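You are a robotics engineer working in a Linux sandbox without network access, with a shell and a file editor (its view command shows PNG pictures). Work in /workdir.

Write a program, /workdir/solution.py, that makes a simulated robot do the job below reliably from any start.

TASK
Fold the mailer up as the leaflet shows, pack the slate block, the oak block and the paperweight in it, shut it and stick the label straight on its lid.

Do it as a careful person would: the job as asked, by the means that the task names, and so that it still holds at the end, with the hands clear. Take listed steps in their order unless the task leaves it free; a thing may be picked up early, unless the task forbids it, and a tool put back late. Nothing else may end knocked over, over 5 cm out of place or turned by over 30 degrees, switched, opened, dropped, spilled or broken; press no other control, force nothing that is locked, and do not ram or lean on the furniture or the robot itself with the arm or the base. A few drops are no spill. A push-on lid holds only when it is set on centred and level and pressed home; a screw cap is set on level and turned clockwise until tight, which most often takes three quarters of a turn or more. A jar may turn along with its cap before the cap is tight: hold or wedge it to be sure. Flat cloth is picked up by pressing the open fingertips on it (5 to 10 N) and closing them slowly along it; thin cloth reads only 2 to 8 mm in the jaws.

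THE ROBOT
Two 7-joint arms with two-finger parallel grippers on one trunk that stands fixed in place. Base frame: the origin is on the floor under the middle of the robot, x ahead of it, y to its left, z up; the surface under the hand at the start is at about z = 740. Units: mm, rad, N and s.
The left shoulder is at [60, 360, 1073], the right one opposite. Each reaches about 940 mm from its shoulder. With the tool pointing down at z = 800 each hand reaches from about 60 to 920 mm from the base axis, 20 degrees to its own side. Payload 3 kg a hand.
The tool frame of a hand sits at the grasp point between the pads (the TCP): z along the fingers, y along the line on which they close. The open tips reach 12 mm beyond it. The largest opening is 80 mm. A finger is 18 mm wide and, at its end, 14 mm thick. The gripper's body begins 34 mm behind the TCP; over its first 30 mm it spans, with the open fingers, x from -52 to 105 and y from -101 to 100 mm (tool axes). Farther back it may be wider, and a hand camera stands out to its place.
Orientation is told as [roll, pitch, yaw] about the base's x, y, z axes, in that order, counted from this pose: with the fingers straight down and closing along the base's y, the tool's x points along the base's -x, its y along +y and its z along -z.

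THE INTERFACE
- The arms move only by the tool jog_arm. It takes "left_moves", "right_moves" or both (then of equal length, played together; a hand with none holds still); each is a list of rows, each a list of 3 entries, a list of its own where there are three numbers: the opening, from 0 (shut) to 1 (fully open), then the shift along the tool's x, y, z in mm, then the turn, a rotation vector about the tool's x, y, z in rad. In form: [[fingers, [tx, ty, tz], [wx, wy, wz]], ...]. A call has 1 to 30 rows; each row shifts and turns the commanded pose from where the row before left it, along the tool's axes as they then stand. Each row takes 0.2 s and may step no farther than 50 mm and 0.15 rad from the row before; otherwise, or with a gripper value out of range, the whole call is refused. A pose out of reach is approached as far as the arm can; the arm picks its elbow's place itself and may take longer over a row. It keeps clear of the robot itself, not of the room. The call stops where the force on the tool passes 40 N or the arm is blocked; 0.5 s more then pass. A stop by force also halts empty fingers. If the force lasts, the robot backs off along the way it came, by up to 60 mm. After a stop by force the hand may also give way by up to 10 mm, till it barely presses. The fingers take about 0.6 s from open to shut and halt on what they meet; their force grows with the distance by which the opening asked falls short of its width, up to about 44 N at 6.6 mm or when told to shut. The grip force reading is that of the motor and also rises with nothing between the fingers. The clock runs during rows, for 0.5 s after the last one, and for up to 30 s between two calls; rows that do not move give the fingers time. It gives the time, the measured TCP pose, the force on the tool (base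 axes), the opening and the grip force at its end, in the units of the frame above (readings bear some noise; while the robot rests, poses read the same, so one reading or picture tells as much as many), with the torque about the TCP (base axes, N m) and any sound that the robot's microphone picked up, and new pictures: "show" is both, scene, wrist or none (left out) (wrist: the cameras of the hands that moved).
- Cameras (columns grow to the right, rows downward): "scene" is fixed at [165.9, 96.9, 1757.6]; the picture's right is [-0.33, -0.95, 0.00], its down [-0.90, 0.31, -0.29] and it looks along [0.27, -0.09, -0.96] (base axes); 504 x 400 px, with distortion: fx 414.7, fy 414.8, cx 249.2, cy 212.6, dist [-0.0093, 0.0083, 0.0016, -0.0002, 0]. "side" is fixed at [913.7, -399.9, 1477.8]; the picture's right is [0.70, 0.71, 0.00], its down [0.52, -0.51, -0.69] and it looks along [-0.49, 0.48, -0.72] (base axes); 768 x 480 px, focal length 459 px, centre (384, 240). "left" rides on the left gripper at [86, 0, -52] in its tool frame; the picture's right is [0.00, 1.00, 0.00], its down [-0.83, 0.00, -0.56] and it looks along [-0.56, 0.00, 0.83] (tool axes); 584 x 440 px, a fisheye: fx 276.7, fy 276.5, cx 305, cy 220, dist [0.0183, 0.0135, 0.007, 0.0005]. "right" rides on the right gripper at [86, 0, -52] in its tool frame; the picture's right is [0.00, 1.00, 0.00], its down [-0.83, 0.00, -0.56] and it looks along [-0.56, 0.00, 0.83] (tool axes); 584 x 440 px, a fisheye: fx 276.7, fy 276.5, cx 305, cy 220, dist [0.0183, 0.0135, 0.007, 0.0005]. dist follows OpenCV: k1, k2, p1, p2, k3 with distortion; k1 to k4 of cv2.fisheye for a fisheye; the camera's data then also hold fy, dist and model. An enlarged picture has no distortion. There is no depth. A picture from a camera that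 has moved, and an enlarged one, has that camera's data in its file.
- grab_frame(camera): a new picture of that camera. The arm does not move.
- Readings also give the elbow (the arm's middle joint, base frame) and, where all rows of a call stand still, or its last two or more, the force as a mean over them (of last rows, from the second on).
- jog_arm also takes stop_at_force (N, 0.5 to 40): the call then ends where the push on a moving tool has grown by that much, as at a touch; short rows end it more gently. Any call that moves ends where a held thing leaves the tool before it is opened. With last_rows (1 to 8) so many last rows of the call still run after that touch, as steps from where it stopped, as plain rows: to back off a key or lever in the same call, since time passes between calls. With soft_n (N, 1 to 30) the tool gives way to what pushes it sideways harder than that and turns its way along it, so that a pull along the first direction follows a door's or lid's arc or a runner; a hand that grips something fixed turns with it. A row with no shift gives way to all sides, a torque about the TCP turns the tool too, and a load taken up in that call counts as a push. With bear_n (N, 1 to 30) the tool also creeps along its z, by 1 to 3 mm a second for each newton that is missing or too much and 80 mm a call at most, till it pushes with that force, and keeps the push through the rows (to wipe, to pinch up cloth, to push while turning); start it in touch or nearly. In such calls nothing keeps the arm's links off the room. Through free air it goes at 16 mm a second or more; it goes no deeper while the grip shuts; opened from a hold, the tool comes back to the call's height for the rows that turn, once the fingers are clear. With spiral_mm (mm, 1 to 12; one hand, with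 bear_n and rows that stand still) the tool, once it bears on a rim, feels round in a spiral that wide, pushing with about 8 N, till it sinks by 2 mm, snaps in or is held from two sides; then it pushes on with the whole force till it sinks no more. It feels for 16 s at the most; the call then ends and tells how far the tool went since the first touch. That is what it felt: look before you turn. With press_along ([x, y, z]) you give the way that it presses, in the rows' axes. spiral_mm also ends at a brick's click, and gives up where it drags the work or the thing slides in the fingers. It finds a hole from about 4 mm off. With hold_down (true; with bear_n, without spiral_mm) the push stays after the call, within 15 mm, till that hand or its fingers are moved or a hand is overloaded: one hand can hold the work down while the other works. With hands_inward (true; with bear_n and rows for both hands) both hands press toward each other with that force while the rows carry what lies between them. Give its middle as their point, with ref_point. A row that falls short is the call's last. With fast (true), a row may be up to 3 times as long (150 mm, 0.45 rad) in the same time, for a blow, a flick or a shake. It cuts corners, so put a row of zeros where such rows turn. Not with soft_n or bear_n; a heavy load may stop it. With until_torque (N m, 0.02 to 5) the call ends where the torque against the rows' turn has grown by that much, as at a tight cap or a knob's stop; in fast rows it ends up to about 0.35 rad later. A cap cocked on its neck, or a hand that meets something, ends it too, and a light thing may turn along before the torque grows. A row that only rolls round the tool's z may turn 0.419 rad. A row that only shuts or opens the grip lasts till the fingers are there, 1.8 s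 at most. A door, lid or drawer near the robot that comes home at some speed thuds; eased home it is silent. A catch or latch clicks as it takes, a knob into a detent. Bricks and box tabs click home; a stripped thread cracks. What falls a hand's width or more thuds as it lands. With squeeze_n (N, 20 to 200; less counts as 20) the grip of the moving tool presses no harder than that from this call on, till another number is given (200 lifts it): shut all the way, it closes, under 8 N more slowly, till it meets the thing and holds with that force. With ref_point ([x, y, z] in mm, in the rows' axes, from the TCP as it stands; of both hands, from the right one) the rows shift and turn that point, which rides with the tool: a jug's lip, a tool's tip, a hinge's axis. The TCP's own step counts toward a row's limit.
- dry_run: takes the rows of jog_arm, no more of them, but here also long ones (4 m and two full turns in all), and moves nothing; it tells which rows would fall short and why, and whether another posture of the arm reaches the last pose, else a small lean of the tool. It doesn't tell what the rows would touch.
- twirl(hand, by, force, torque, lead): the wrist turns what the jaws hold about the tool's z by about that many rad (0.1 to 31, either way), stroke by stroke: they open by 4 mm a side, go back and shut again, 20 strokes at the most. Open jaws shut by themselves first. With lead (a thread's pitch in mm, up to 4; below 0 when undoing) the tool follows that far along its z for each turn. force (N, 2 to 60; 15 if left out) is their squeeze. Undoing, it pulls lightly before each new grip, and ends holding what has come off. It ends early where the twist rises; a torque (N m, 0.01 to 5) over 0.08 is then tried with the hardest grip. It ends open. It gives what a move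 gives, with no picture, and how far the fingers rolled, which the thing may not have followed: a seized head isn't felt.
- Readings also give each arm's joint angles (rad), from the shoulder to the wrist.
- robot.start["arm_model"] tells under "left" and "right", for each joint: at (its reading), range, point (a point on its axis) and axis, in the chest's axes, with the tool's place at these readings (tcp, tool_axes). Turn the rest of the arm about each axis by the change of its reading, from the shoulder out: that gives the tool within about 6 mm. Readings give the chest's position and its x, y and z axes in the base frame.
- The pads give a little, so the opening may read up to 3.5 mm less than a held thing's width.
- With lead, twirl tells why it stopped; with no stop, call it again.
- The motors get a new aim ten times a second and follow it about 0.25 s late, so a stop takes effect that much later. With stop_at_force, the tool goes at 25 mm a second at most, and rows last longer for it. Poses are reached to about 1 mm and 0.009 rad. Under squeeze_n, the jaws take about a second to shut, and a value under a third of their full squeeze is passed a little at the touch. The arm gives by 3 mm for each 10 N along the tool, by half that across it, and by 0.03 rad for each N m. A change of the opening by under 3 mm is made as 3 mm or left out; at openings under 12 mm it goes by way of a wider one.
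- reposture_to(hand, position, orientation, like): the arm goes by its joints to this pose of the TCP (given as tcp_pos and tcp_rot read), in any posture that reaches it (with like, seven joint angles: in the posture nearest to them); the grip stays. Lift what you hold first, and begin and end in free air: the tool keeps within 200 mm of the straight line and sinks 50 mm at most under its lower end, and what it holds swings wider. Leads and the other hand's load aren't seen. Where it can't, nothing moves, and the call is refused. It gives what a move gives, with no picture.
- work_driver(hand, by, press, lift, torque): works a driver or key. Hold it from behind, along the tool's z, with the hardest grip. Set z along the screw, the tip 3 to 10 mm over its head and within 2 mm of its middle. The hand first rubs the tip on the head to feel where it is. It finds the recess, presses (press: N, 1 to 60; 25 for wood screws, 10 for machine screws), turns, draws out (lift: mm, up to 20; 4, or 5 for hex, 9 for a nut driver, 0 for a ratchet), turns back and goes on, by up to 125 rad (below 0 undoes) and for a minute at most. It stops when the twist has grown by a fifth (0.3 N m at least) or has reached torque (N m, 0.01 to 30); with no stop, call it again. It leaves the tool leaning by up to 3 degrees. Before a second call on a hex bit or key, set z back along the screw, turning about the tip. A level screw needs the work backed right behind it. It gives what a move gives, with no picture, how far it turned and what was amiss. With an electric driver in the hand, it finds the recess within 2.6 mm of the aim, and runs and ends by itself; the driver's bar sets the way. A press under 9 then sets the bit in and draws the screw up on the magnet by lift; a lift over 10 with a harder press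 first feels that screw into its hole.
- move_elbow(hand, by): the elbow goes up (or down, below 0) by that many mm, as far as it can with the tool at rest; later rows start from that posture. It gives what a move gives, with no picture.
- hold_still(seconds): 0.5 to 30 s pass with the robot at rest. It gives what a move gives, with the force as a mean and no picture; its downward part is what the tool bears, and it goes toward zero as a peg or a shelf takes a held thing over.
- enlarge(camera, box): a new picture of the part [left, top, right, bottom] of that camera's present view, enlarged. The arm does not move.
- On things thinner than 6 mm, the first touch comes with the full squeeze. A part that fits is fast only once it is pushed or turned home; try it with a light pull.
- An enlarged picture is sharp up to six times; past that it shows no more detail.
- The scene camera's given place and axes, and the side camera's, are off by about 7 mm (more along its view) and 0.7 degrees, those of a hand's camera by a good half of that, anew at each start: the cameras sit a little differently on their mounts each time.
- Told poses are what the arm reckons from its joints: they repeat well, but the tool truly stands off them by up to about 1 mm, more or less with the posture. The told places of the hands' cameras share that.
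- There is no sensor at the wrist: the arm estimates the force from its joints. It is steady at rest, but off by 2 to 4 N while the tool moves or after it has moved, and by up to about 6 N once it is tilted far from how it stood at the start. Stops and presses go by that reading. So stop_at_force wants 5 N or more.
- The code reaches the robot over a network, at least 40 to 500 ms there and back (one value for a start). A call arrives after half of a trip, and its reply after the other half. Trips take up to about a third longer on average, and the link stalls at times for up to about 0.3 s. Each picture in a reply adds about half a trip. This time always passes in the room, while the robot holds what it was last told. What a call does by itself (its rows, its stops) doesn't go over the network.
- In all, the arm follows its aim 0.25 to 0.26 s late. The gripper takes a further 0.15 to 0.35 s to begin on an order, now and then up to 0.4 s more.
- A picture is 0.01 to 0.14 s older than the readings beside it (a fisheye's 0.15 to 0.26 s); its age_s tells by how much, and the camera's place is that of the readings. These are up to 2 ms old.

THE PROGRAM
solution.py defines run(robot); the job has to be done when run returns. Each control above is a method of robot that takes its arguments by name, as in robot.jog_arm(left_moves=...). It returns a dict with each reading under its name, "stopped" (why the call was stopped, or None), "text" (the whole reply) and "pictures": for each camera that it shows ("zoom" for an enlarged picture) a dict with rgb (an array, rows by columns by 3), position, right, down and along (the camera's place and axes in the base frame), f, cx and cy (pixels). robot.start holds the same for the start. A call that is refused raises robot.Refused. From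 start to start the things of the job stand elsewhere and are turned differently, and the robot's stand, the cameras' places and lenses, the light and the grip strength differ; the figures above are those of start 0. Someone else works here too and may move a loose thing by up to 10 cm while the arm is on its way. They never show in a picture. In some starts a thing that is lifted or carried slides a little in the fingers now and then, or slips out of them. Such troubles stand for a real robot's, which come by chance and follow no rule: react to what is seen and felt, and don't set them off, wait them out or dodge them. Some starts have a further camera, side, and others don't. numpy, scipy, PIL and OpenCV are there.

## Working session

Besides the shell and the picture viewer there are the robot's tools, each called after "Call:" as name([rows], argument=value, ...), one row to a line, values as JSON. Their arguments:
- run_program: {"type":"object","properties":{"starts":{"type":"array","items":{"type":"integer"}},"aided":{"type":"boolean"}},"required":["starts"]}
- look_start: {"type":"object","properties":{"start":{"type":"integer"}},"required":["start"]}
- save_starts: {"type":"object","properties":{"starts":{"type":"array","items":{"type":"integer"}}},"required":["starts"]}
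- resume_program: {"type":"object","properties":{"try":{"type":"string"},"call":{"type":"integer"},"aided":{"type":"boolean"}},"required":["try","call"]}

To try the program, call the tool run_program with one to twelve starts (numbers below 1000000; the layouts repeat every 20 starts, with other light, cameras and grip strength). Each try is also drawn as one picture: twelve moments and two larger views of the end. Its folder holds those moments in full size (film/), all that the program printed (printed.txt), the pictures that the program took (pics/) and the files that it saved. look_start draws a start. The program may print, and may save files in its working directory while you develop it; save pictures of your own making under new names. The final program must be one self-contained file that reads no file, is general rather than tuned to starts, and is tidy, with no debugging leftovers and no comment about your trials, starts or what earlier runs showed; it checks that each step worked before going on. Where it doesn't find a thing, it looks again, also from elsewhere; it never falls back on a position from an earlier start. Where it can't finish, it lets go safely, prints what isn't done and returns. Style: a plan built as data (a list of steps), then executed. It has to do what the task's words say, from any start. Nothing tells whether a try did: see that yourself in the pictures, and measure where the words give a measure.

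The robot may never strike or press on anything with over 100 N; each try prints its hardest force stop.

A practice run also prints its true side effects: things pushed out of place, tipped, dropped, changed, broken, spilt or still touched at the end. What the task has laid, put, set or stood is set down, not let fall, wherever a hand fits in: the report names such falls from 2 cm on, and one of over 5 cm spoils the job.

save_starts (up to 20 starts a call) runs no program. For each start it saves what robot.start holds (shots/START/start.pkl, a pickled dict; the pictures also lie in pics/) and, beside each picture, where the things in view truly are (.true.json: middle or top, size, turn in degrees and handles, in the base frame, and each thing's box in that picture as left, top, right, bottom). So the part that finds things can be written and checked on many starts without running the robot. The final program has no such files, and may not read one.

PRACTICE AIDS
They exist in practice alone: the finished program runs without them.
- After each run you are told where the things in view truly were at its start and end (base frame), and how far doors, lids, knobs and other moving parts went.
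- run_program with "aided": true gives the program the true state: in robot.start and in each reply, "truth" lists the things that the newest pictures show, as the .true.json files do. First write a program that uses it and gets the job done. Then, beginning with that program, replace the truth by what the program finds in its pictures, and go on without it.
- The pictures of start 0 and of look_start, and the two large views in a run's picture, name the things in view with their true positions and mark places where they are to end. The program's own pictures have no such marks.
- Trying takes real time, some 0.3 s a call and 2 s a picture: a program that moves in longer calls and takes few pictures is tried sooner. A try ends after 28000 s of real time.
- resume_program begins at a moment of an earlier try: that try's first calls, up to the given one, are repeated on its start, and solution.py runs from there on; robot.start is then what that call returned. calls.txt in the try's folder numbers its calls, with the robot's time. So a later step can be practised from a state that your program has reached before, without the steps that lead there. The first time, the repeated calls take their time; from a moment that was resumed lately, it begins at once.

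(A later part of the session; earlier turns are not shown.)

```bash
cd /workdir && cat src/60_job.py src/30_vision.py tmp/aided.py tmp/dev3.py tmp/resume.py aid.sh tmp/lg.sh; cat tmp/x1.py
```

```text
# ================================================================ carrying plans out

class Job:
    ATTEMPTS = 5

    def __init__(self, robot):
        self.arms = Arms(robot)
        self.linkages = {hand: Linkage(robot.start, hand) for hand in HANDS}
        self.planner, self.eyes = Planner(self.arms, self.linkages), Eyes(self.arms, self.linkages)
        self.world, self.frame, self.posture, self.put_backs = None, BASE, None, {}
        self.offset, self.tare = ({hand: np.zeros(3) for hand in HANDS} for _ in range(2))

    def undone(self):
        return [(stage, task) for stage in JOB for task in stage.tasks if not self.world or not task.done(self.world)]

    def work(self):
        """Looks, does the first task that is not yet done, and looks again, till none is left."""
        self.world, attempts = self.eyes.survey(self), Counter()
        while self.undone():
            stage, task = self.undone()[0]
            plan = self.planner.next_plan(self.world, stage)
            if not plan:
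                raise Setback(f'found no way to {task.name}')
            attempts[task.name, plan.name] += 1
            if attempts[task.name, plan.name] > self.ATTEMPTS:
                raise Setback(f'could not {plan.name}')
            try:
                self.execute(plan.steps, plan.postures)
                expected = plan.outcome
            except Setback:
                self.planner.failures[plan.name, plan.way] += 1
                self.let_go()
                expected = None
            self.go_to_lookouts()
            self.world = self.eyes.look(self, self.world, plan.outcome, expected)

    def execute(self, steps, postures=None):
        self.put_backs = {}
        for index, step in enumerate(steps):
            self.posture = postures.get(index) if postures else None
            getattr(self, type(step).__name__.lower())(*step)

    def let_go(self):
        """Draws the empty hands back, sets down what the others hold, and draws them back too."""
        def withdraw(hand):
            clear = opened(self.arms.aim[hand], max(self.arms.aim[hand][2], min(self.arms.width(hand) + 8, FULL)))
            for pose, speed in ((clear, 5), (backed(clear, 60), 10), (raised_to(backed(clear, 60), HIGH), 25)):
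                self.arms.go({hand: [pose]}, speed)

        loaded = {hand: (frame, steps) for hand, (frame, steps) in self.put_backs.items() if self.arms.holds(hand)}
        for hand in sorted(HANDS, key=self.arms.holds):
            for _ in range(3):
                try:
                    if hand in loaded:
                        self.frame, steps = loaded.pop(hand)
                        self.execute(steps)
                    if self.arms.aim[hand][0][2] < TABLE + HIGH - 1:
                        withdraw(hand)
                    break
                except Setback:
                    continue

    def go_to(self, poses):
        steps = [Within(BASE), *[Reach(hand, pose, HIGH) for hand, pose in poses.items()]]
        fixtures = self.world.fixtures() if self.world else []
        postures = Rehearsal(steps, self.arms.aim).choose(self.linkages, self.arms.joints(), fixtures, cKDTree(np.zeros((1, 3))))[1]
        if not postures:
            raise Setback('a hand could not get out of the way')
        self.execute(steps, postures)

    def go_to_lookouts(self):
        poses = {hand: lookout(hand, self.world.mailer) for hand in HANDS}
        astray = {hand: pose for hand, pose in poses.items() if np.linalg.norm(self.arms.aim[hand][0] - BASE.points(pose[0])) > 20}
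        if astray:
            self.go_to(astray)

    # ------------------------------------------------------------ one method for each kind of step

    def within(self, place):
        self.frame = place

    aloof = within

    def reach(self, hand, pose, height):
        goal, now = self.frame.pose(pose), self.arms.aim[hand]
        self.offset[hand] = np.zeros(3)
        if now[0][2] < TABLE + height - 1:
            self.arms.go({hand: [raised_to(now, height)]})
        self.arms.swing(hand, raised_to(goal, height), self.posture)
        if goal[0][2] < TABLE + height - 1 or abs(goal[2] - now[2]) > 1:
            easing = [shifted(goal, z=z) for z in (60, 35, 15, 0) if z == 0 or goal[0][2] + z < TABLE + height]
            self.arms.go({hand: [raised_to(goal, height), *easing]})

    def move(self, paths, speed, options=()):
        return self.arms.go({hand: [self.frame.pose(shifted(pose, *self.offset[hand])) for pose in path]
                             for hand, path in paths.items()}, speed, **dict(options))

    def touch(self, hand, pose):
        self.tare[hand] = self.push(hand)
        if not self.move({hand: [shifted(pose, z=-8)]}, 2.5, {'stop_at_force': 5}):
            raise Setback(f'the {hand} hand felt nothing under it')
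        self.offset[hand][2] = self.frame.local(self.arms.pose(hand)[0])[2] - pose[0][2]

    def press(self, hand, force):
        for _ in range(4):
            lack = force - (self.push(hand) - self.tare[hand])
            if abs(lack).max() > 2.5:
                step = self.frame.axes @ np.clip(lack / (5, 5, 3), -5, 5)
                self.arms.go({hand: [shifted(self.arms.aim[hand], *step)]}, 2)

    def wait(self, seconds):
        self.arms.call('hold_still', seconds=seconds)

    def call(self, function):
        function(self)

    def putback(self, hand, steps):
        self.put_backs[hand] = self.frame, steps

    # ------------------------------------------------------------ for the steps that sense

    def push(self, hand):
        return self.arms.push(hand) @ self.frame.axes

    def glance_at_block(self, hand, name):
        """Looks at the block from just above it, and aims at where it is now."""
        seen = self.eyes.block_under(hand, name, self.frame)
        if not seen or seen.distance(self.frame) > 12 or abs(self.frame.turn_to(seen)) > 12:
            raise Setback(f'the {name} is not where it was')
        self.frame = seen


def run(robot):
    job = Job(robot)
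    try:
        job.work()
    except Setback as setback:
        job.let_go()
        print(f'Stopped: {setback}. Not done:', ', '.join(task.name for _, task in job.undone()))
# ================================================================ pictures

class View:
    """A picture and its camera. `error` (shift in mm, turn in degrees, both in the camera's axes) corrects the told place."""

    def __init__(self, camera, picture, robot, error=np.zeros(6)):
        self.camera, self.rgb = camera, np.float32(picture['rgb'])
        self.told = vec(*picture['position']), np.array([picture[axis] for axis in ('right', 'down', 'along')]).T
        self.focal, self.centre = vec(picture['f'], picture.get('fy', picture['f'])), vec(picture['cx'], picture['cy'])
        self.fisheye, self.dist = 'fish' in str(picture.get('model')), np.zeros(5) if picture.get('dist') is None else vec(*picture['dist'])
        self.correct(error)
        self.free = self.not_covered(robot)

    def correct(self, error):
        position, axes = self.told
        self.position, self.axes = position + axes @ error[:3], axes @ Rotation.from_rotvec(error[3:], degrees=True).as_matrix()

    def project(self, points):
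        """The pixels of these points; far outside the picture for those that lie behind the camera."""
        local = (np.asarray(points) - self.position) @ self.axes
        plane, k = local[..., :2] / np.maximum(local[..., 2:], 1e-3), self.dist
        squared = (plane ** 2).sum(-1, keepdims=True) + 1e-12
        if self.fisheye:
            angle = np.arctan(np.sqrt(squared))
            plane = plane * angle * np.polyval([*k[::-1], 1], angle ** 2) / np.sqrt(squared)
        else:
            tangential, near = vec(k[3], k[2]), np.minimum(squared, 1.2)
            plane = plane * (np.polyval([k[4], k[1], k[0], 1], near) + 2 * np.clip(plane @ tangential, -1, 1)[..., None]) + near * tangential
        return np.clip(plane * self.focal + self.centre, -2000, 2000)

    def not_covered(self, robot):
        """Which pixels are not hidden by the arms, given as {hand: balls}."""
        free = np.ones(self.rgb.shape[:2], np.uint8)
        for hand, balls in robot.items():
            if hand == self.camera:
                free[int(self.centre[1]) + 66:] = 0
                continue
            for ball, pixel in zip(balls, self.project(balls[:, :3])):
                ray = ball[:3] - self.position
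                if ray @ self.axes[:, 2] > 40:
                    depth = .8 * np.linalg.norm(ray) if self.fisheye else ray @ self.axes[:, 2]
                    cv2.circle(free, tuple(map(int, pixel)), int(self.focal[0] * (ball[3] + 16) / depth), 0, -1)
        return free

    def sample(self, image, points, outside=0.):
        return self.at_pixels(image, self.project(points), outside)

    @staticmethod
    def at_pixels(image, pixels, outside=0.):
        grid = np.float32(pixels if pixels.ndim == 3 else pixels[None])
        values = cv2.remap(np.float32(image), grid, None, cv2.INTER_LINEAR, borderValue=(outside,) * 3)
        return values if pixels.ndim == 3 else values[0]

    def from_above(self, xs, ys, z=0.):
        """The colours on a level grid, and NaN where it is hidden."""
        grid = level_grid(xs, ys, z)
        return np.where(self.sample(self.free, grid)[..., None] > .99, self.sample(self.rgb, grid), np.nan)


# ================================================================ finding the room

def table_edge(views, xs, ys, axis):
    """Where, along x or y, the dark gap beside the table gives way to its top."""
    steps = []
    for view in views:
        blue = np.moveaxis(np.log(view.from_above(xs, ys)[..., 2] + 10), axis, 0)
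        steps.append(np.clip(blue[4:] - blue[:-4], -.6, .6))
    steps = np.hstack(steps)
    seen = np.isfinite(steps).sum(1)
    return (xs, ys)[axis][2 + np.argmax(np.nansum(steps, 1) / np.maximum(seen, .5 * seen.max()))]


LAY = [(357.0, 135.0, -65.0), (612.0, 166.0, 177.0), (471.0, 0.0, -68.0), (644.0, 215.0, -35.0), (358.0, 77.0, -74.0), (543.0, 164.0, -99.0), (562.0, 141.0, -55.0), (611.0, 207.0, -100.0), (555.0, 78.0, -90.0), (356.0, 194.0, -97.0), (387.0, 94.0, -128.0), (350.0, 243.0, -115.0), (484.0, 141.0, -129.0), (459.0, 174.0, 150.0), (364.0, 50.0, -78.0), (375.0, 118.0, -120.0), (525.0, 28.0, -2.0), (535.0, 118.0, -71.0), (523.0, 149.0, -88.0), (381.0, 53.0, -71.0)]
EDGE = [250,350,350,350,250,350,350,450,350,200,250,200,350,300,250,250,300,300,400,250]
BENCH = {5: -305, 13: -305, 14: -305, 18: -305, 9: -255, 3: -255, 11: -255}
LEAF = [[786.0, 90.0, -87.0], [886.0, 110.0, -90.0], [926.0, 60.0, -90.0], [934.0, 110.0, -93.0], [802.0, -40.0, -72.0], [862.0, 70.0, -81.0], [902.0, 40.0, -90.0], [1018.0, 220.0, -102.0], [934.0, 0.0, -78.0], [696.0, 120.0, -96.0], [842.0, 50.0, -69.0], [816.0, 100.0, -96.0], [886.0, -10.0, -84.0], [812.0, 70.0, -87.0], [826.0, 50.0, -90.0], [790.0, 145.0, -96.0], [836.0, 0.0, -93.0], [900.0, 0.0, -75.0], [944.0, 130.0, -108.0], [762.0, 100.0, -84.0]]
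def place_of(t): return Place(*t['centre'][:2], t['yaw'])
class Eyes:
    """aided stand-in: takes the pictures, but believes the truth"""
    def __init__(self, arms, linkages): self.arms, self.records = arms, []
    def shoot(self, tag, cameras, **more):
        pics = {}
        for c in cameras:
            self.arms.call('grab_frame', camera=c); p = dict(self.arms.last['pictures'][c]); p.pop('rgb', None); p['call'] = CALLS[0]; pics[c] = p
        self.records.append(dict(tag=tag, pics=pics, joints=self.arms.joints(), widths={h: self.arms.width(h) for h in HANDS}, things=dict(THINGS), seen=dict(SEEN), **more)); pickle.dump(self.records, open('looks.pkl', 'wb'))
    def survey(self, job):
        self.cameras = list(self.arms.last['pictures'])
        self.shoot('start', self.cameras)
        m = place_of(THINGS['mailer']); n = int(np.argmin([m.distance(Place(*l)) + abs(wrapped(m.yaw - l[2])) for l in LAY]))
        job.world = World(m, dict.fromkeys(PANELS, 0.), {}, Place(2000, 0, 0), EDGE[n], BENCH.get(n, -355), Place(*LEAF[n], lean=27))
        for roll in (-75, 75):
            job.go_to({h: lookout(h, m, roll) for h in HANDS}); self.shoot('roll', HANDS)
        job.go_to({h: lookout(h, m) for h in HANDS}); self.shoot('survey', self.cameras)
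        return replace(job.world, mailer=place_of(THINGS['mailer']), blocks={b: place_of(THINGS[b]) for b in BLOCKS}, feeder=place_of(THINGS['label']))
    def look(self, job, before, hoped, expected):
        SEEN.update((expected or before).angles)
        self.shoot('look', self.cameras, before=before.angles, hoped=hoped.angles, ok=bool(expected))
        m = place_of(THINGS['mailer']); w = expected or before
        blocks = {b: place_of(THINGS[b]) for b in BLOCKS if (abs(m.local(place_of(THINGS[b]).origin)[:2]) > (90, 50)).any()}
        return replace(w, mailer=m, angles=dict(SEEN), blocks=blocks)
    def block_under(self, hand, name, place):
        self.shoot('glance', [hand], name=name); p = place_of(THINGS[name]); return Place(p.x, p.y, place.yaw + place.turn_to(p, 180))

# ---------------------------------------------------------------- development harness (logging)
np.set_printoptions(precision=1, suppress=True, linewidth=200)
import time, pickle
def things(r):
    t = r.get('truth') or []
    if isinstance(t, dict): t = t['things']
    return {x['name']: x for x in t}
SHORT = {'left':'l','right':'r','front':'F','back':'B','wall':'','ear':'e','outer':'O','inner':'I','top':'T','lid':'L','wing':'w','tuck':'K','flap':'','mailer':''}
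KEY = {'F': 'front', 'B': 'back', 'L': 'lid', 'K': 'tuck'}
for c, s in (('r', 1), ('l', -1)):
    KEY.update({c + 'Fe': ('front ear', s), c + 'Be': ('back ear', s), c + 'O': ('outer', s), c + 'T': ('rim', s), c + 'I': ('inner', s), c + 'Lw': ('wing', s)})
YEK = {v: k for k, v in KEY.items()}
def short(r): return {''.join(SHORT.get(w, w) for w in n.split()): x['now'] for n, x in things(r).items() if 'now' in x and n.startswith('mailer')}
def brief(a): return ' '.join(f'{YEK[k]}={v:.0f}' for k, v in a.items() if k in YEK and abs(v) > 2.5 and not (abs(v - 90) < 4 and isinstance(k, tuple) and k[0] != 'wing' and a.get(('inner', k[1]), 0) > 80 and k[0] != 'inner'))
def pl(p): return f'({p.x:.0f},{p.y:.0f},{wrapped(p.yaw):.0f})' if p else None
LOG = open('log.txt', 'w')
def log(*a): print(*a, file=LOG, flush=True)
LOUD = [False]
def say(*a):
    log(*a)
    if LOUD[0]: print(*a)
_call = Arms.call
CALLS, LINK, SEEN, THINGS, STEP = [0], {}, {}, {}, ['']
def call(self, name, **kw):
    before = self.joints(); poses = {h: self.pose(h) for h in HANDS}; CALLS[0] += 1
    _call(self, name, **kw); SEEN.update({KEY[k]: v for k, v in short(self.last).items()}); THINGS.update(things(self.last))
    for h in HANDS:
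        q = np.array(kw['like']) if kw.get('hand') == h and 'like' in kw else None
        if kw.get(h + '_moves') and not self.last['stopped']:
            (p, R), q = poses[h], before[h]
            for o, d, w in kw[h + '_moves']:
                p = p + R @ d; R = R @ Rotation.from_rotvec(w).as_matrix(); q = LINK[h].follow(q[None], p, R)[0][0]
        if q is not None and abs(q - self.joints()[h]).max() > .3:
            log(f"   DEVIATES {self.last['t']} {name} {h} from {before[h].round(2).tolist()} model {q.round(2).tolist()} real {self.joints()[h].round(2).tolist()}")
    notes = [l for l in self.last['text'].split('\n') if not l.startswith(('t:', 'left_', 'right_', 'chest', 'stopped in', 'left joints', 'right joints', 'truth', 'picture', 'stops so far')) and l.strip()]
    m = things(self.last).get('mailer', {})
    log(f"  {CALLS[0]} {STEP[0]} {name[:4]} t={self.last['t']:.0f} [{brief({KEY[k]: v for k, v in short(self.last).items()})}] m{np.round(m.get('centre', [0])).astype(int).tolist()},{m.get('yaw')},{m.get('tilt')} "
        + ' '.join(f"{h[0]}{np.round(self.push(h)).astype(int).tolist()}w{self.width(h):.0f}" + (f"@{place_of(THINGS['mailer']).local(self.pose(h)[0]).round(1).tolist()}" if kw.get(h + '_moves') else '') for h in HANDS).replace(', ', ',') + (' NOTE ' + ' / '.join(notes)[:200] if notes else ''))
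Arms.call = call
def execute(self, steps, postures=None):
    self.put_backs = {}
    for index, step in enumerate(steps):
        self.posture = postures.get(index) if postures else None; STEP[0] = f'{index}{type(step).__name__[0]}'
        try: getattr(self, type(step).__name__.lower())(*step)
        except Setback as e:
            say(f'   SETBACK call {CALLS[0]} step {STEP[0]}: {str(e)[:150]}'); raise
Job.execute = execute
_rehearse, _next = Planner.rehearse, Planner.next_plan
WAYS = {}
def rehearse(self, world, task, way, at_least):
    plan = _rehearse(self, world, task, way, at_least); WAYS[id(plan.steps)] = ','.join(str(v)[:1] if isinstance(v, str) else str(v) for v in way.values()); WAYS['n'] = WAYS.get('n', 0) + 1; return plan
def next_plan(self, world, stage):
    t = time.process_time(); WAYS.clear(); plan = _next(self, world, stage)
    if plan:
        to = pl(plan.outcome.mailer) if plan.name.startswith('slide') else [pl(p) for n, p in plan.outcome.blocks.items() if n in plan.name] if 'aside' in plan.name else ''
        say(f"{CALLS[0]} t={self.arms.last['t']:.0f} {pl(world.mailer)} [{brief(world.angles)}] > {plan.name} {to} {WAYS[id(plan.steps)]} m={plan.margin:.0f} ({WAYS['n']}r {time.process_time() - t:.0f}s)")
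        if plan.margin < 18:
            class J: arms, linkages = self.arms, self.linkages
            for line in explain(J, plan.steps, plan.postures, world.fixtures(), cKDTree(world.mailer.points(mailer_points(world.angles)))): log('      ', line)
            log('       hands vs boxes', [round(float(clearance(plan.reach, [b]))) for b in world.fixtures()])
    return plan
Planner.rehearse, Planner.next_plan = rehearse, next_plan
_init = Job.__init__
def init(self, robot):
    if 'arm_model' not in robot.start: robot.start['arm_model'] = pickle.loads(MODEL)
    _init(self, robot); LINK.update(self.linkages); THINGS.update(things(robot.start)); SEEN.update({KEY[k]: v for k, v in short(robot.start).items()})
Job.__init__ = init
def resume(robot, n, angles, plans=1, **more):
    """goes on from a resumed moment with the aided eyes"""
    job = Job(robot); e = job.eyes; e.cameras = ['scene', 'left', 'right', 'side']; e.shoot('resume', ['scene'])
    a = dict.fromkeys(PANELS, 0.); a.update({KEY[k]: v for k, v in angles.items()}); SEEN.update(a)
    m = place_of(THINGS['mailer'])
    blocks = {b: place_of(THINGS[b]) for b in BLOCKS if b in THINGS and (abs(m.local(place_of(THINGS[b]).origin)[:2]) > (90, 50)).any()}
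    world = World(m, a, blocks, place_of(THINGS['label']), EDGE[n], BENCH.get(n, -355), Place(*LEAF[n], lean=27))
    e.survey = lambda job: world; look = e.look; count = [0]
    def counted(*args):
        w = look(*args); count[0] += 1
        if count[0] >= plans: log('END', brief(w.angles)); raise KeyboardInterrupt
        return w
    e.look = counted
    try: job.work()
    except KeyboardInterrupt: pass
    except Setback as s: log('STOPPED', s)
RIGHT = dict(F=89, B=89, rO=90, rT=85, rI=95, rFe=90, rBe=90); BOTH = dict(RIGHT, lO=90, lT=85, lI=95, lFe=90, lBe=90)
#!/bin/bash
cd /workdir; cat $(ls src/[1-6]*.py | grep -v vision) tmp/dev3.py tmp/model.py tmp/aided.py "$@" > solution.py
#!/bin/bash
# lg.sh run [from to [width]]
f=$(ls -d /workdir/runs/$1*/log.txt | head -1)
if [ -z "$2" ]; then grep -E ' > |SETBACK|DEVI|^END|^STOPPED' $f | sed 's/stopped in row//; s/the force on the tool passed its limit/FORCE/; s/(the readings.*//' | cut -c1-170
else awk -v a=$2 -v b=$3 '$1+0>=a && $1+0<=b && /^  [0-9]/' $f | sed 's/ jog_//; s/the force on the tool passed its limit/FORCE/; s/(the readings.*//' | cut -c1-${4:-170}; fi
def run(robot):
    job = Job(robot); a = job.arms; job.frame = Place(445, 70, -90, -1); a.aim['right'] = opened(a.aim['right'], 0); a.aim['left'] = opened(a.aim['left'], 0)
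    P = lambda x, z, o: (vec(x, -22, z), attitude(-90), o)
    job.move({'left': [P(90, 40, 15)] * 3}, 3)
    job.move({'left': [P(92, 40, 15)]}, 1)
    for z in np.arange(38.5, 22, -1.5):
        job.move({'left': [P(92, z, 15)]}, 1)
        if 'click' in a.heard or a.push('left')[2] < -30: break
    job.move({'left': [P(90, 45, 24)]}, 3)
```

```bash
cd /workdir; tmp/lg.sh 074; tmp/lg.sh 074 325 345 200; echo; tmp/lg.sh 075 1 20 200; ls runs | tail -12
```

```text
grab_frame replies have no readings. Each run reply costs ~2.5k tokens a start: keep prints out (log.txt in the run folder; grep '>' for the tasks).
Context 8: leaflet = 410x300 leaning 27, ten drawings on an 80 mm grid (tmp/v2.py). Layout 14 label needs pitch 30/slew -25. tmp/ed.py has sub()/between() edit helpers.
1 t=651 (445,70,-90) [F=89 B=89 rT=85 rI=95 lFe=95 lBe=95 lO=37] > roll the left side in  -1,r,l m=25 (1r 0s)
   SETBACK call 13 step 11M:  2 (left hand): FORCE at 40 N 
27 t=708 (445,70,-90) [lI=109 lT=70 F=89 B=89 rT=85 rI=95] > slide the mailer (520,60,-78) 1,l m=25 (582r 45s)
42 t=761 (520,60,-78) [lI=108 lT=70 F=89 B=89 rT=85 rI=95] > pack the slate block  r,180,300.0 m=12 (10r 2s)
63 t=806 (520,61,-78) [lI=108 lT=70 F=89 B=89 rT=85 rI=95] > pack the oak block  r,180,140.0 m=15 (9r 2s)
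84 t=847 (520,61,-78) [lI=108 lT=70 F=89 B=89 rT=85 rI=95] > pack the paperweight  r,180,300.0 m=16 (8r 2s)
105 t=892 (520,60,-78) [lI=108 lT=70 F=89 B=89 rT=85 rI=95] > crease the tuck  1,r,l m=25 (7r 2s)
130 t=944 (520,61,-78) [lI=106 K=46 lT=70 F=89 B=89 rT=85 rI=95] > crease the lid  -1,r m=25 (6r 1s)
147 t=980 (522,61,-78) [lLw=-5 lI=79 K=41 lT=80 lO=89 L=36 lFe=90 lBe=90 F=89 B=89 rT=85 rI=95] > roll the left side in  -1,r,l m=15 (1r 0s)
   SETBACK call 151 step 4C: the right jaws shut to 0 mm
161 t=1006 (558,92,-65) [lLw=-11 lI=76 K=46 lT=79 lO=88 L=50 lFe=90 lBe=90 F=91 B=89 rT=85 rI=95] > roll the left side in  -1,r,l m=4 (1r 0s)
   SETBACK call 164 step 2M:  4 (right hand): FORCE at 46 N 
173 t=1031 (573,111,-56) [lLw=-14 lI=76 K=38 lT=79 lO=88 L=53 lFe=90 rLw=-9 lBe=90 F=91 B=89 rT=85 rI=95] > roll the left side in  -1,r,l m=-23 (1r 0s)
   SETBACK call 176 step 2M:  4 (right hand): FORCE at 44 N 
185 t=1050 (584,130,-49) [lLw=-15 lI=75 K=32 lT=78 lO=88 L=54 lFe=90 rLw=-10 lBe=90 F=91 B=89 rT=85 rI=95] > roll the left side in  -1,r,l m=-35 (1r 0s)
   SETBACK call 188 step 2M:  5 (right hand): FORCE at 56 N 
197 t=1072 (590,148,-44) [lLw=-15 lI=74 K=30 lT=77 lO=88 L=55 lFe=90 rLw=-10 lBe=90 F=91 B=89 rT=85 rI=95] > roll the left side in  -1,r,l m=-52 (1r 0s)
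STOPPED could not roll the left side in

  1  t=684 [lI=98 lT=82 F=89 rI=95 rT=84] m[445, 70, 742],-90.0,0 l[1,1,0]w15@[-89.5,-22.6,36.8] r[-1,-1,0]w3 NOTE heard: click
  2  t=685 [lI=98 lT=82 F=89 rI=95 rT=84] m[445, 70, 742],-90.0,0 l[2,1,1]w15@[-91.9,-22.3,36.8] r[-1,-1,0]w3
  3  t=686 [lI=98 lT=82 F=89 rI=95 rT=84] m[445, 70, 742],-90.0,0 l[2,1,-2]w15@[-91.7,-22.2,36.7] r[-1,-1,0]w3
  4  t=688 [lI=98 lT=82 F=89 rI=95 rT=84] m[445, 70, 742],-90.0,0 l[1,1,0]w24@[-90.0,-22.9,42.3] r[-1,-1,0]w3
070_start17
070_start4
070_start8
071_start12
071_start8
072_start0
072_start12
072_start13
072_start8
073_start8
074_start12
075_start12
```

```bash
cd /workdir && tmp/lg.sh 074 1 27 220; echo; grep -n -B14 -A6 "click" runs/072_start12/log.txt | cut -c1-200 | head -70; cat runs/075_start12/calls.txt | tail -8 | cut -c1-250
```

```text
  1  grab t=651 [lO=37 lFe=95 lBe=96] m[445, 70, 741],-90.0,0 l[0, 1, -1]w80 r[-1, 0, -1]w80 NOTE taken
  2 1R repo t=657 [rT=85 rI=95 F=89] m[445, 70, 741],-90.0,0 l[1, 1, -2]w80 r[-2, 0, -2]w80
  3 1R t=660 [rT=85 rI=95 F=89 B=88 lFe=95] m[445, 70, 741],-90.0,0 l[2, 1, 0]w80 r[-2, 0, 0]w50
  4 2M t=662 [F=89 rI=95 rT=85 B=88 lFe=95] m[445, 70, 741],-90.0,0 l[2, 1, 0]w80 r[-2, 0, 0]w50
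  5 3M t=663 [F=89 rI=95 rT=85 B=88 lFe=95] m[445, 70, 742],-90.0,0 l[2, 1, 0]w80 r[-1, 0, -1]w3
  6 5R repo t=666 [F=89 rI=95 rT=85 B=88 lFe=95] m[445, 70, 742],-90.0,0 l[2, 0, -1]w80 r[-2, 1, -1]w3
  7 5R t=669 [F=89 rI=95 rT=85 B=88] m[445, 70, 742],-90.0,0 l[2, 0, 0]w52 r[-2, -1, 0]w3
  8 6M t=674 [lI=13 lT=34 F=89 rI=95 rT=85 lFe=95 lO=90] m[445, 70, 742],-90.0,0 l[2, -1, 0]w51 r[-1, 1, 0]w3
  9 7M t=677 [lFe=95 lI=25 lT=99 lO=90 F=89 lBe=96 rI=95 rT=85] m[445, 70, 742],-90.0,0 l[1, 1, -2]w52 r[-1, -1, -1]w3
  10 8M t=680 [lFe=92 lI=63 lO=90 lT=98 lBe=92 F=89 rI=95 rT=85] m[445, 71, 742],-90.0,0 l[0, 2, 0]w23 r[-1, -2, -1]w3
  11 9C t=683 [lI=110 lT=70 F=89 rI=95 rT=84] m[445, 70, 742],-90.0,0 l[4, 0, -8]w9 r[0, 0, -1]w3
  12 10M t=684 [lI=109 lT=71 F=89 rI=95 rT=84] m[445, 70, 742],-90.0,0 l[10, -3, -30]w9 r[-1, 0, -1]w3
  13 11M t=686 [lI=109 lT=70 F=89 rI=95 rT=84] m[445, 70, 742],-90.0,0 l[2, 0, -3]w15 r[0, -1, 0]w3
  14 11M t=687 [lI=109 lT=70 F=89 rI=95 rT=84] m[445, 70, 742],-90.0,0 l[2, 0, -4]w23 r[0, -1, 0]w3
  15 11M t=689 [lT=70 F=89 lI=109 rI=95 rT=84] m[446, 70, 742],-90.0,0 l[1, 0, -1]w23 r[-1, -1, 0]w3
  16 11M t=692 [F=89 rI=95 rT=84 B=89 lFe=90] m[446, 70, 742],-90.0,0 l[2, 1, -1]w23 r[-1, -2, 0]w3
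  17 11M t=693 [F=89 rI=95 rT=84 B=89 lFe=90] m[445, 70, 741],-90.0,0 l[1, 2, -1]w23 r[-1, -2, 0]w11
  18 11M t=695 [rT=84 rI=95 F=89 B=89] m[445, 70, 741],-90.0,0 l[0, 0, 0]w23 r[-1, -1, 0]w11
  19 11M t=698 [lT=70 rT=84 lI=109 rFe=89] m[445, 70, 741],-90.0,0 l[1, 0, 0]w23 r[-2, -1, 1]w11
  20 1R repo t=702 [rT=84 rI=95 F=89] m[445, 70, 741],-90.0,0 l[1, 0, 0]w23 r[-1, -2, 0]w11
  21 1R t=704 [rT=84 rI=95 F=89] m[445, 70, 741],-90.0,0 l[1, 0, 0]w80 r[-1, -1, 0]w11
  22 2R repo t=706 [lT=70 lI=109] m[445, 70, 741],-90.0,0 l[2, 0, -1]w80 r[-2, -2, -1]w11
  23 2R t=708 [lT=70 lI=109] m[445, 70, 741],-90.0,0 l[2, 0, -1]w80 r[-2, -2, -1]w80
  24 2R grab t=708 [lT=70 lI=109] m[445, 70, 741],-90.0,0 l[2, 0, -1]w80 r[-2, -2, -1]w80 NOTE taken
  25 2R grab t=708 [lT=70 lI=109] m[445, 70, 741],-90.0,0 l[2, 0, -1]w80 r[-2, -2, -1]w80 NOTE taken
  26 2R grab t=708 [lT=70 lI=109] m[445, 70, 741],-90.0,0 l[2, 0, -1]w80 r[-2, -2, -1]w80 NOTE taken
  27 2R grab t=708 [lT=70 lI=109] m[445, 70, 741],-90.0,0 l[2, 0, -1]w80 r[-2, -2, -1]w80 NOTE taken

248-238 t=475 (446,70,-90) [F=82 rFe=87 rO=38 B=75 rBe=87] > roll the right side in  1,l,r m=23 (1r 0s)
249-  239 1R repo t=480 [B=67 rBe=87 F=81] m[446, 70, 741],-90.0,0 l[0, 0, 0]w80 r[-1, -2, -1]w80
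250-  240 1R jog_ t=482 [B=67 rBe=87 F=81] m[446, 70, 741],-90.0,0 l[2, 1, -2]w70 r[-1, -1, -1]w80
251-  241 2M jog_ t=483 [B=67 rBe=87 F=81] m[446, 70, 741],-90.0,0 l[1, 0, 0]w70 r[-1, -2, -1]w80
252-  242 3M jog_ t=485 [K=12 L=4 B=72 rBe=87 F=81] m[454, 70, 742],-90.0,0 l[1, -1, -1]w3 r[-1, -2, -1]w80
253-  243 5M jog_ t=487 [B=92 F=81 rBe=87] m[445, 70, 741],-90.0,0 l[2, 0, -3]w3 r[-1, -1, 0]w80
254-  244 6R repo t=490 [B=91 F=81 rBe=87] m[445, 70, 741],-90.0,0 l[1, 2, -2]w3 r[-1, -1, -1]w80
255-  245 6R jog_ t=493 [rO=36 rFe=95 B=92 rBe=87] m[445, 70, 742],-90.0,0 l[2, 1, -5]w3 r[0, -1, -2]w52
256-  246 7M jog_ t=498 [rI=13 rT=34 rFe=95 rO=90 rBe=90 L=3 F=81] m[444, 71, 741],-90.0,0 l[1, 0, -4]w3 r[-2, 2, -2]w52
257-  247 8M jog_ t=501 [rI=43 rFe=95 rT=84 rO=90 rBe=90 F=81 B=91] m[444, 70, 741],-90.0,0 l[1, 0, -3]w3 r[0, -1, -3]w52
258-  248 9M jog_ t=504 [rFe=91 rI=80 rO=90 rT=84 rBe=90 F=82] m[445, 70, 741],-90.0,0 l[2, 1, -4]w3 r[-1, -2, -1]w21
259-  249 10M jog_ t=506 [rI=110 rT=70 F=82] m[445, 70, 741],-90.0,0 l[1, 2, -3]w3 r[1, -1, -8]w9
260-  250 11M jog_ t=507 [rI=110 rT=70 F=82] m[445, 70, 741],-90.0,0 l[1, 2, -2]w3 r[8, 6, -33]w9
261-  251 12M jog_ t=509 [rI=108 rT=71 F=82] m[445, 70, 741],-90.0,0 l[1, 1, -2]w3 r[0, -1, 0]w24
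262:  252 13M jog_ t=511 [rI=96 rT=83 F=82] m[445, 70, 741],-90.0,0 l[1, 1, -2]w3 r[4, 3, -24]w24 NOTE heard: click
263-  253 14M jog_ t=513 [rT=85 rI=94 F=88] m[445, 70, 741],-90.0,0 l[1, 0, -3]w3 r[0, -1, 0]w24
264-  254 15M jog_ t=514 [rT=85 rI=94 F=88] m[445, 70, 741],-90.0,0 l[2, 1, 0]w40 r[0, -1, 0]w24
265-  255 16M jog_ t=516 [rT=85 rI=94 F=88 B=91] m[445, 70, 741],-90.0,0 l[1, 0, 0]w40 r[0, 0, 0]w24
266-  256 18R jog_ t=517 [rT=85 rI=94 F=88 B=91] m[445, 70, 741],-90.0,0 l[0, 0, 0]w40 r[0, 0, 0]w24
267-  257 18R repo t=519 [rT=85 rI=94 F=88 B=91] m[445, 70, 741],-90.0,0 l[2, 1, 0]w40 r[-1, -1, -1]w24
268-  258 18R jog_ t=520 [rT=85 rI=94 F=88 B=91] m[445, 70, 741],-90.0,0 l[1, 1, 0]w80 r[-1, -1, -1]w24
330 674.2 s jog_arm
331 676.8 s jog_arm
332 679.7 s jog_arm
333 682.6 s jog_arm
334 684.0 s jog_arm
335 685.2 s jog_arm
336 686.4 s jog_arm
337 687.9 s jog_arm
```

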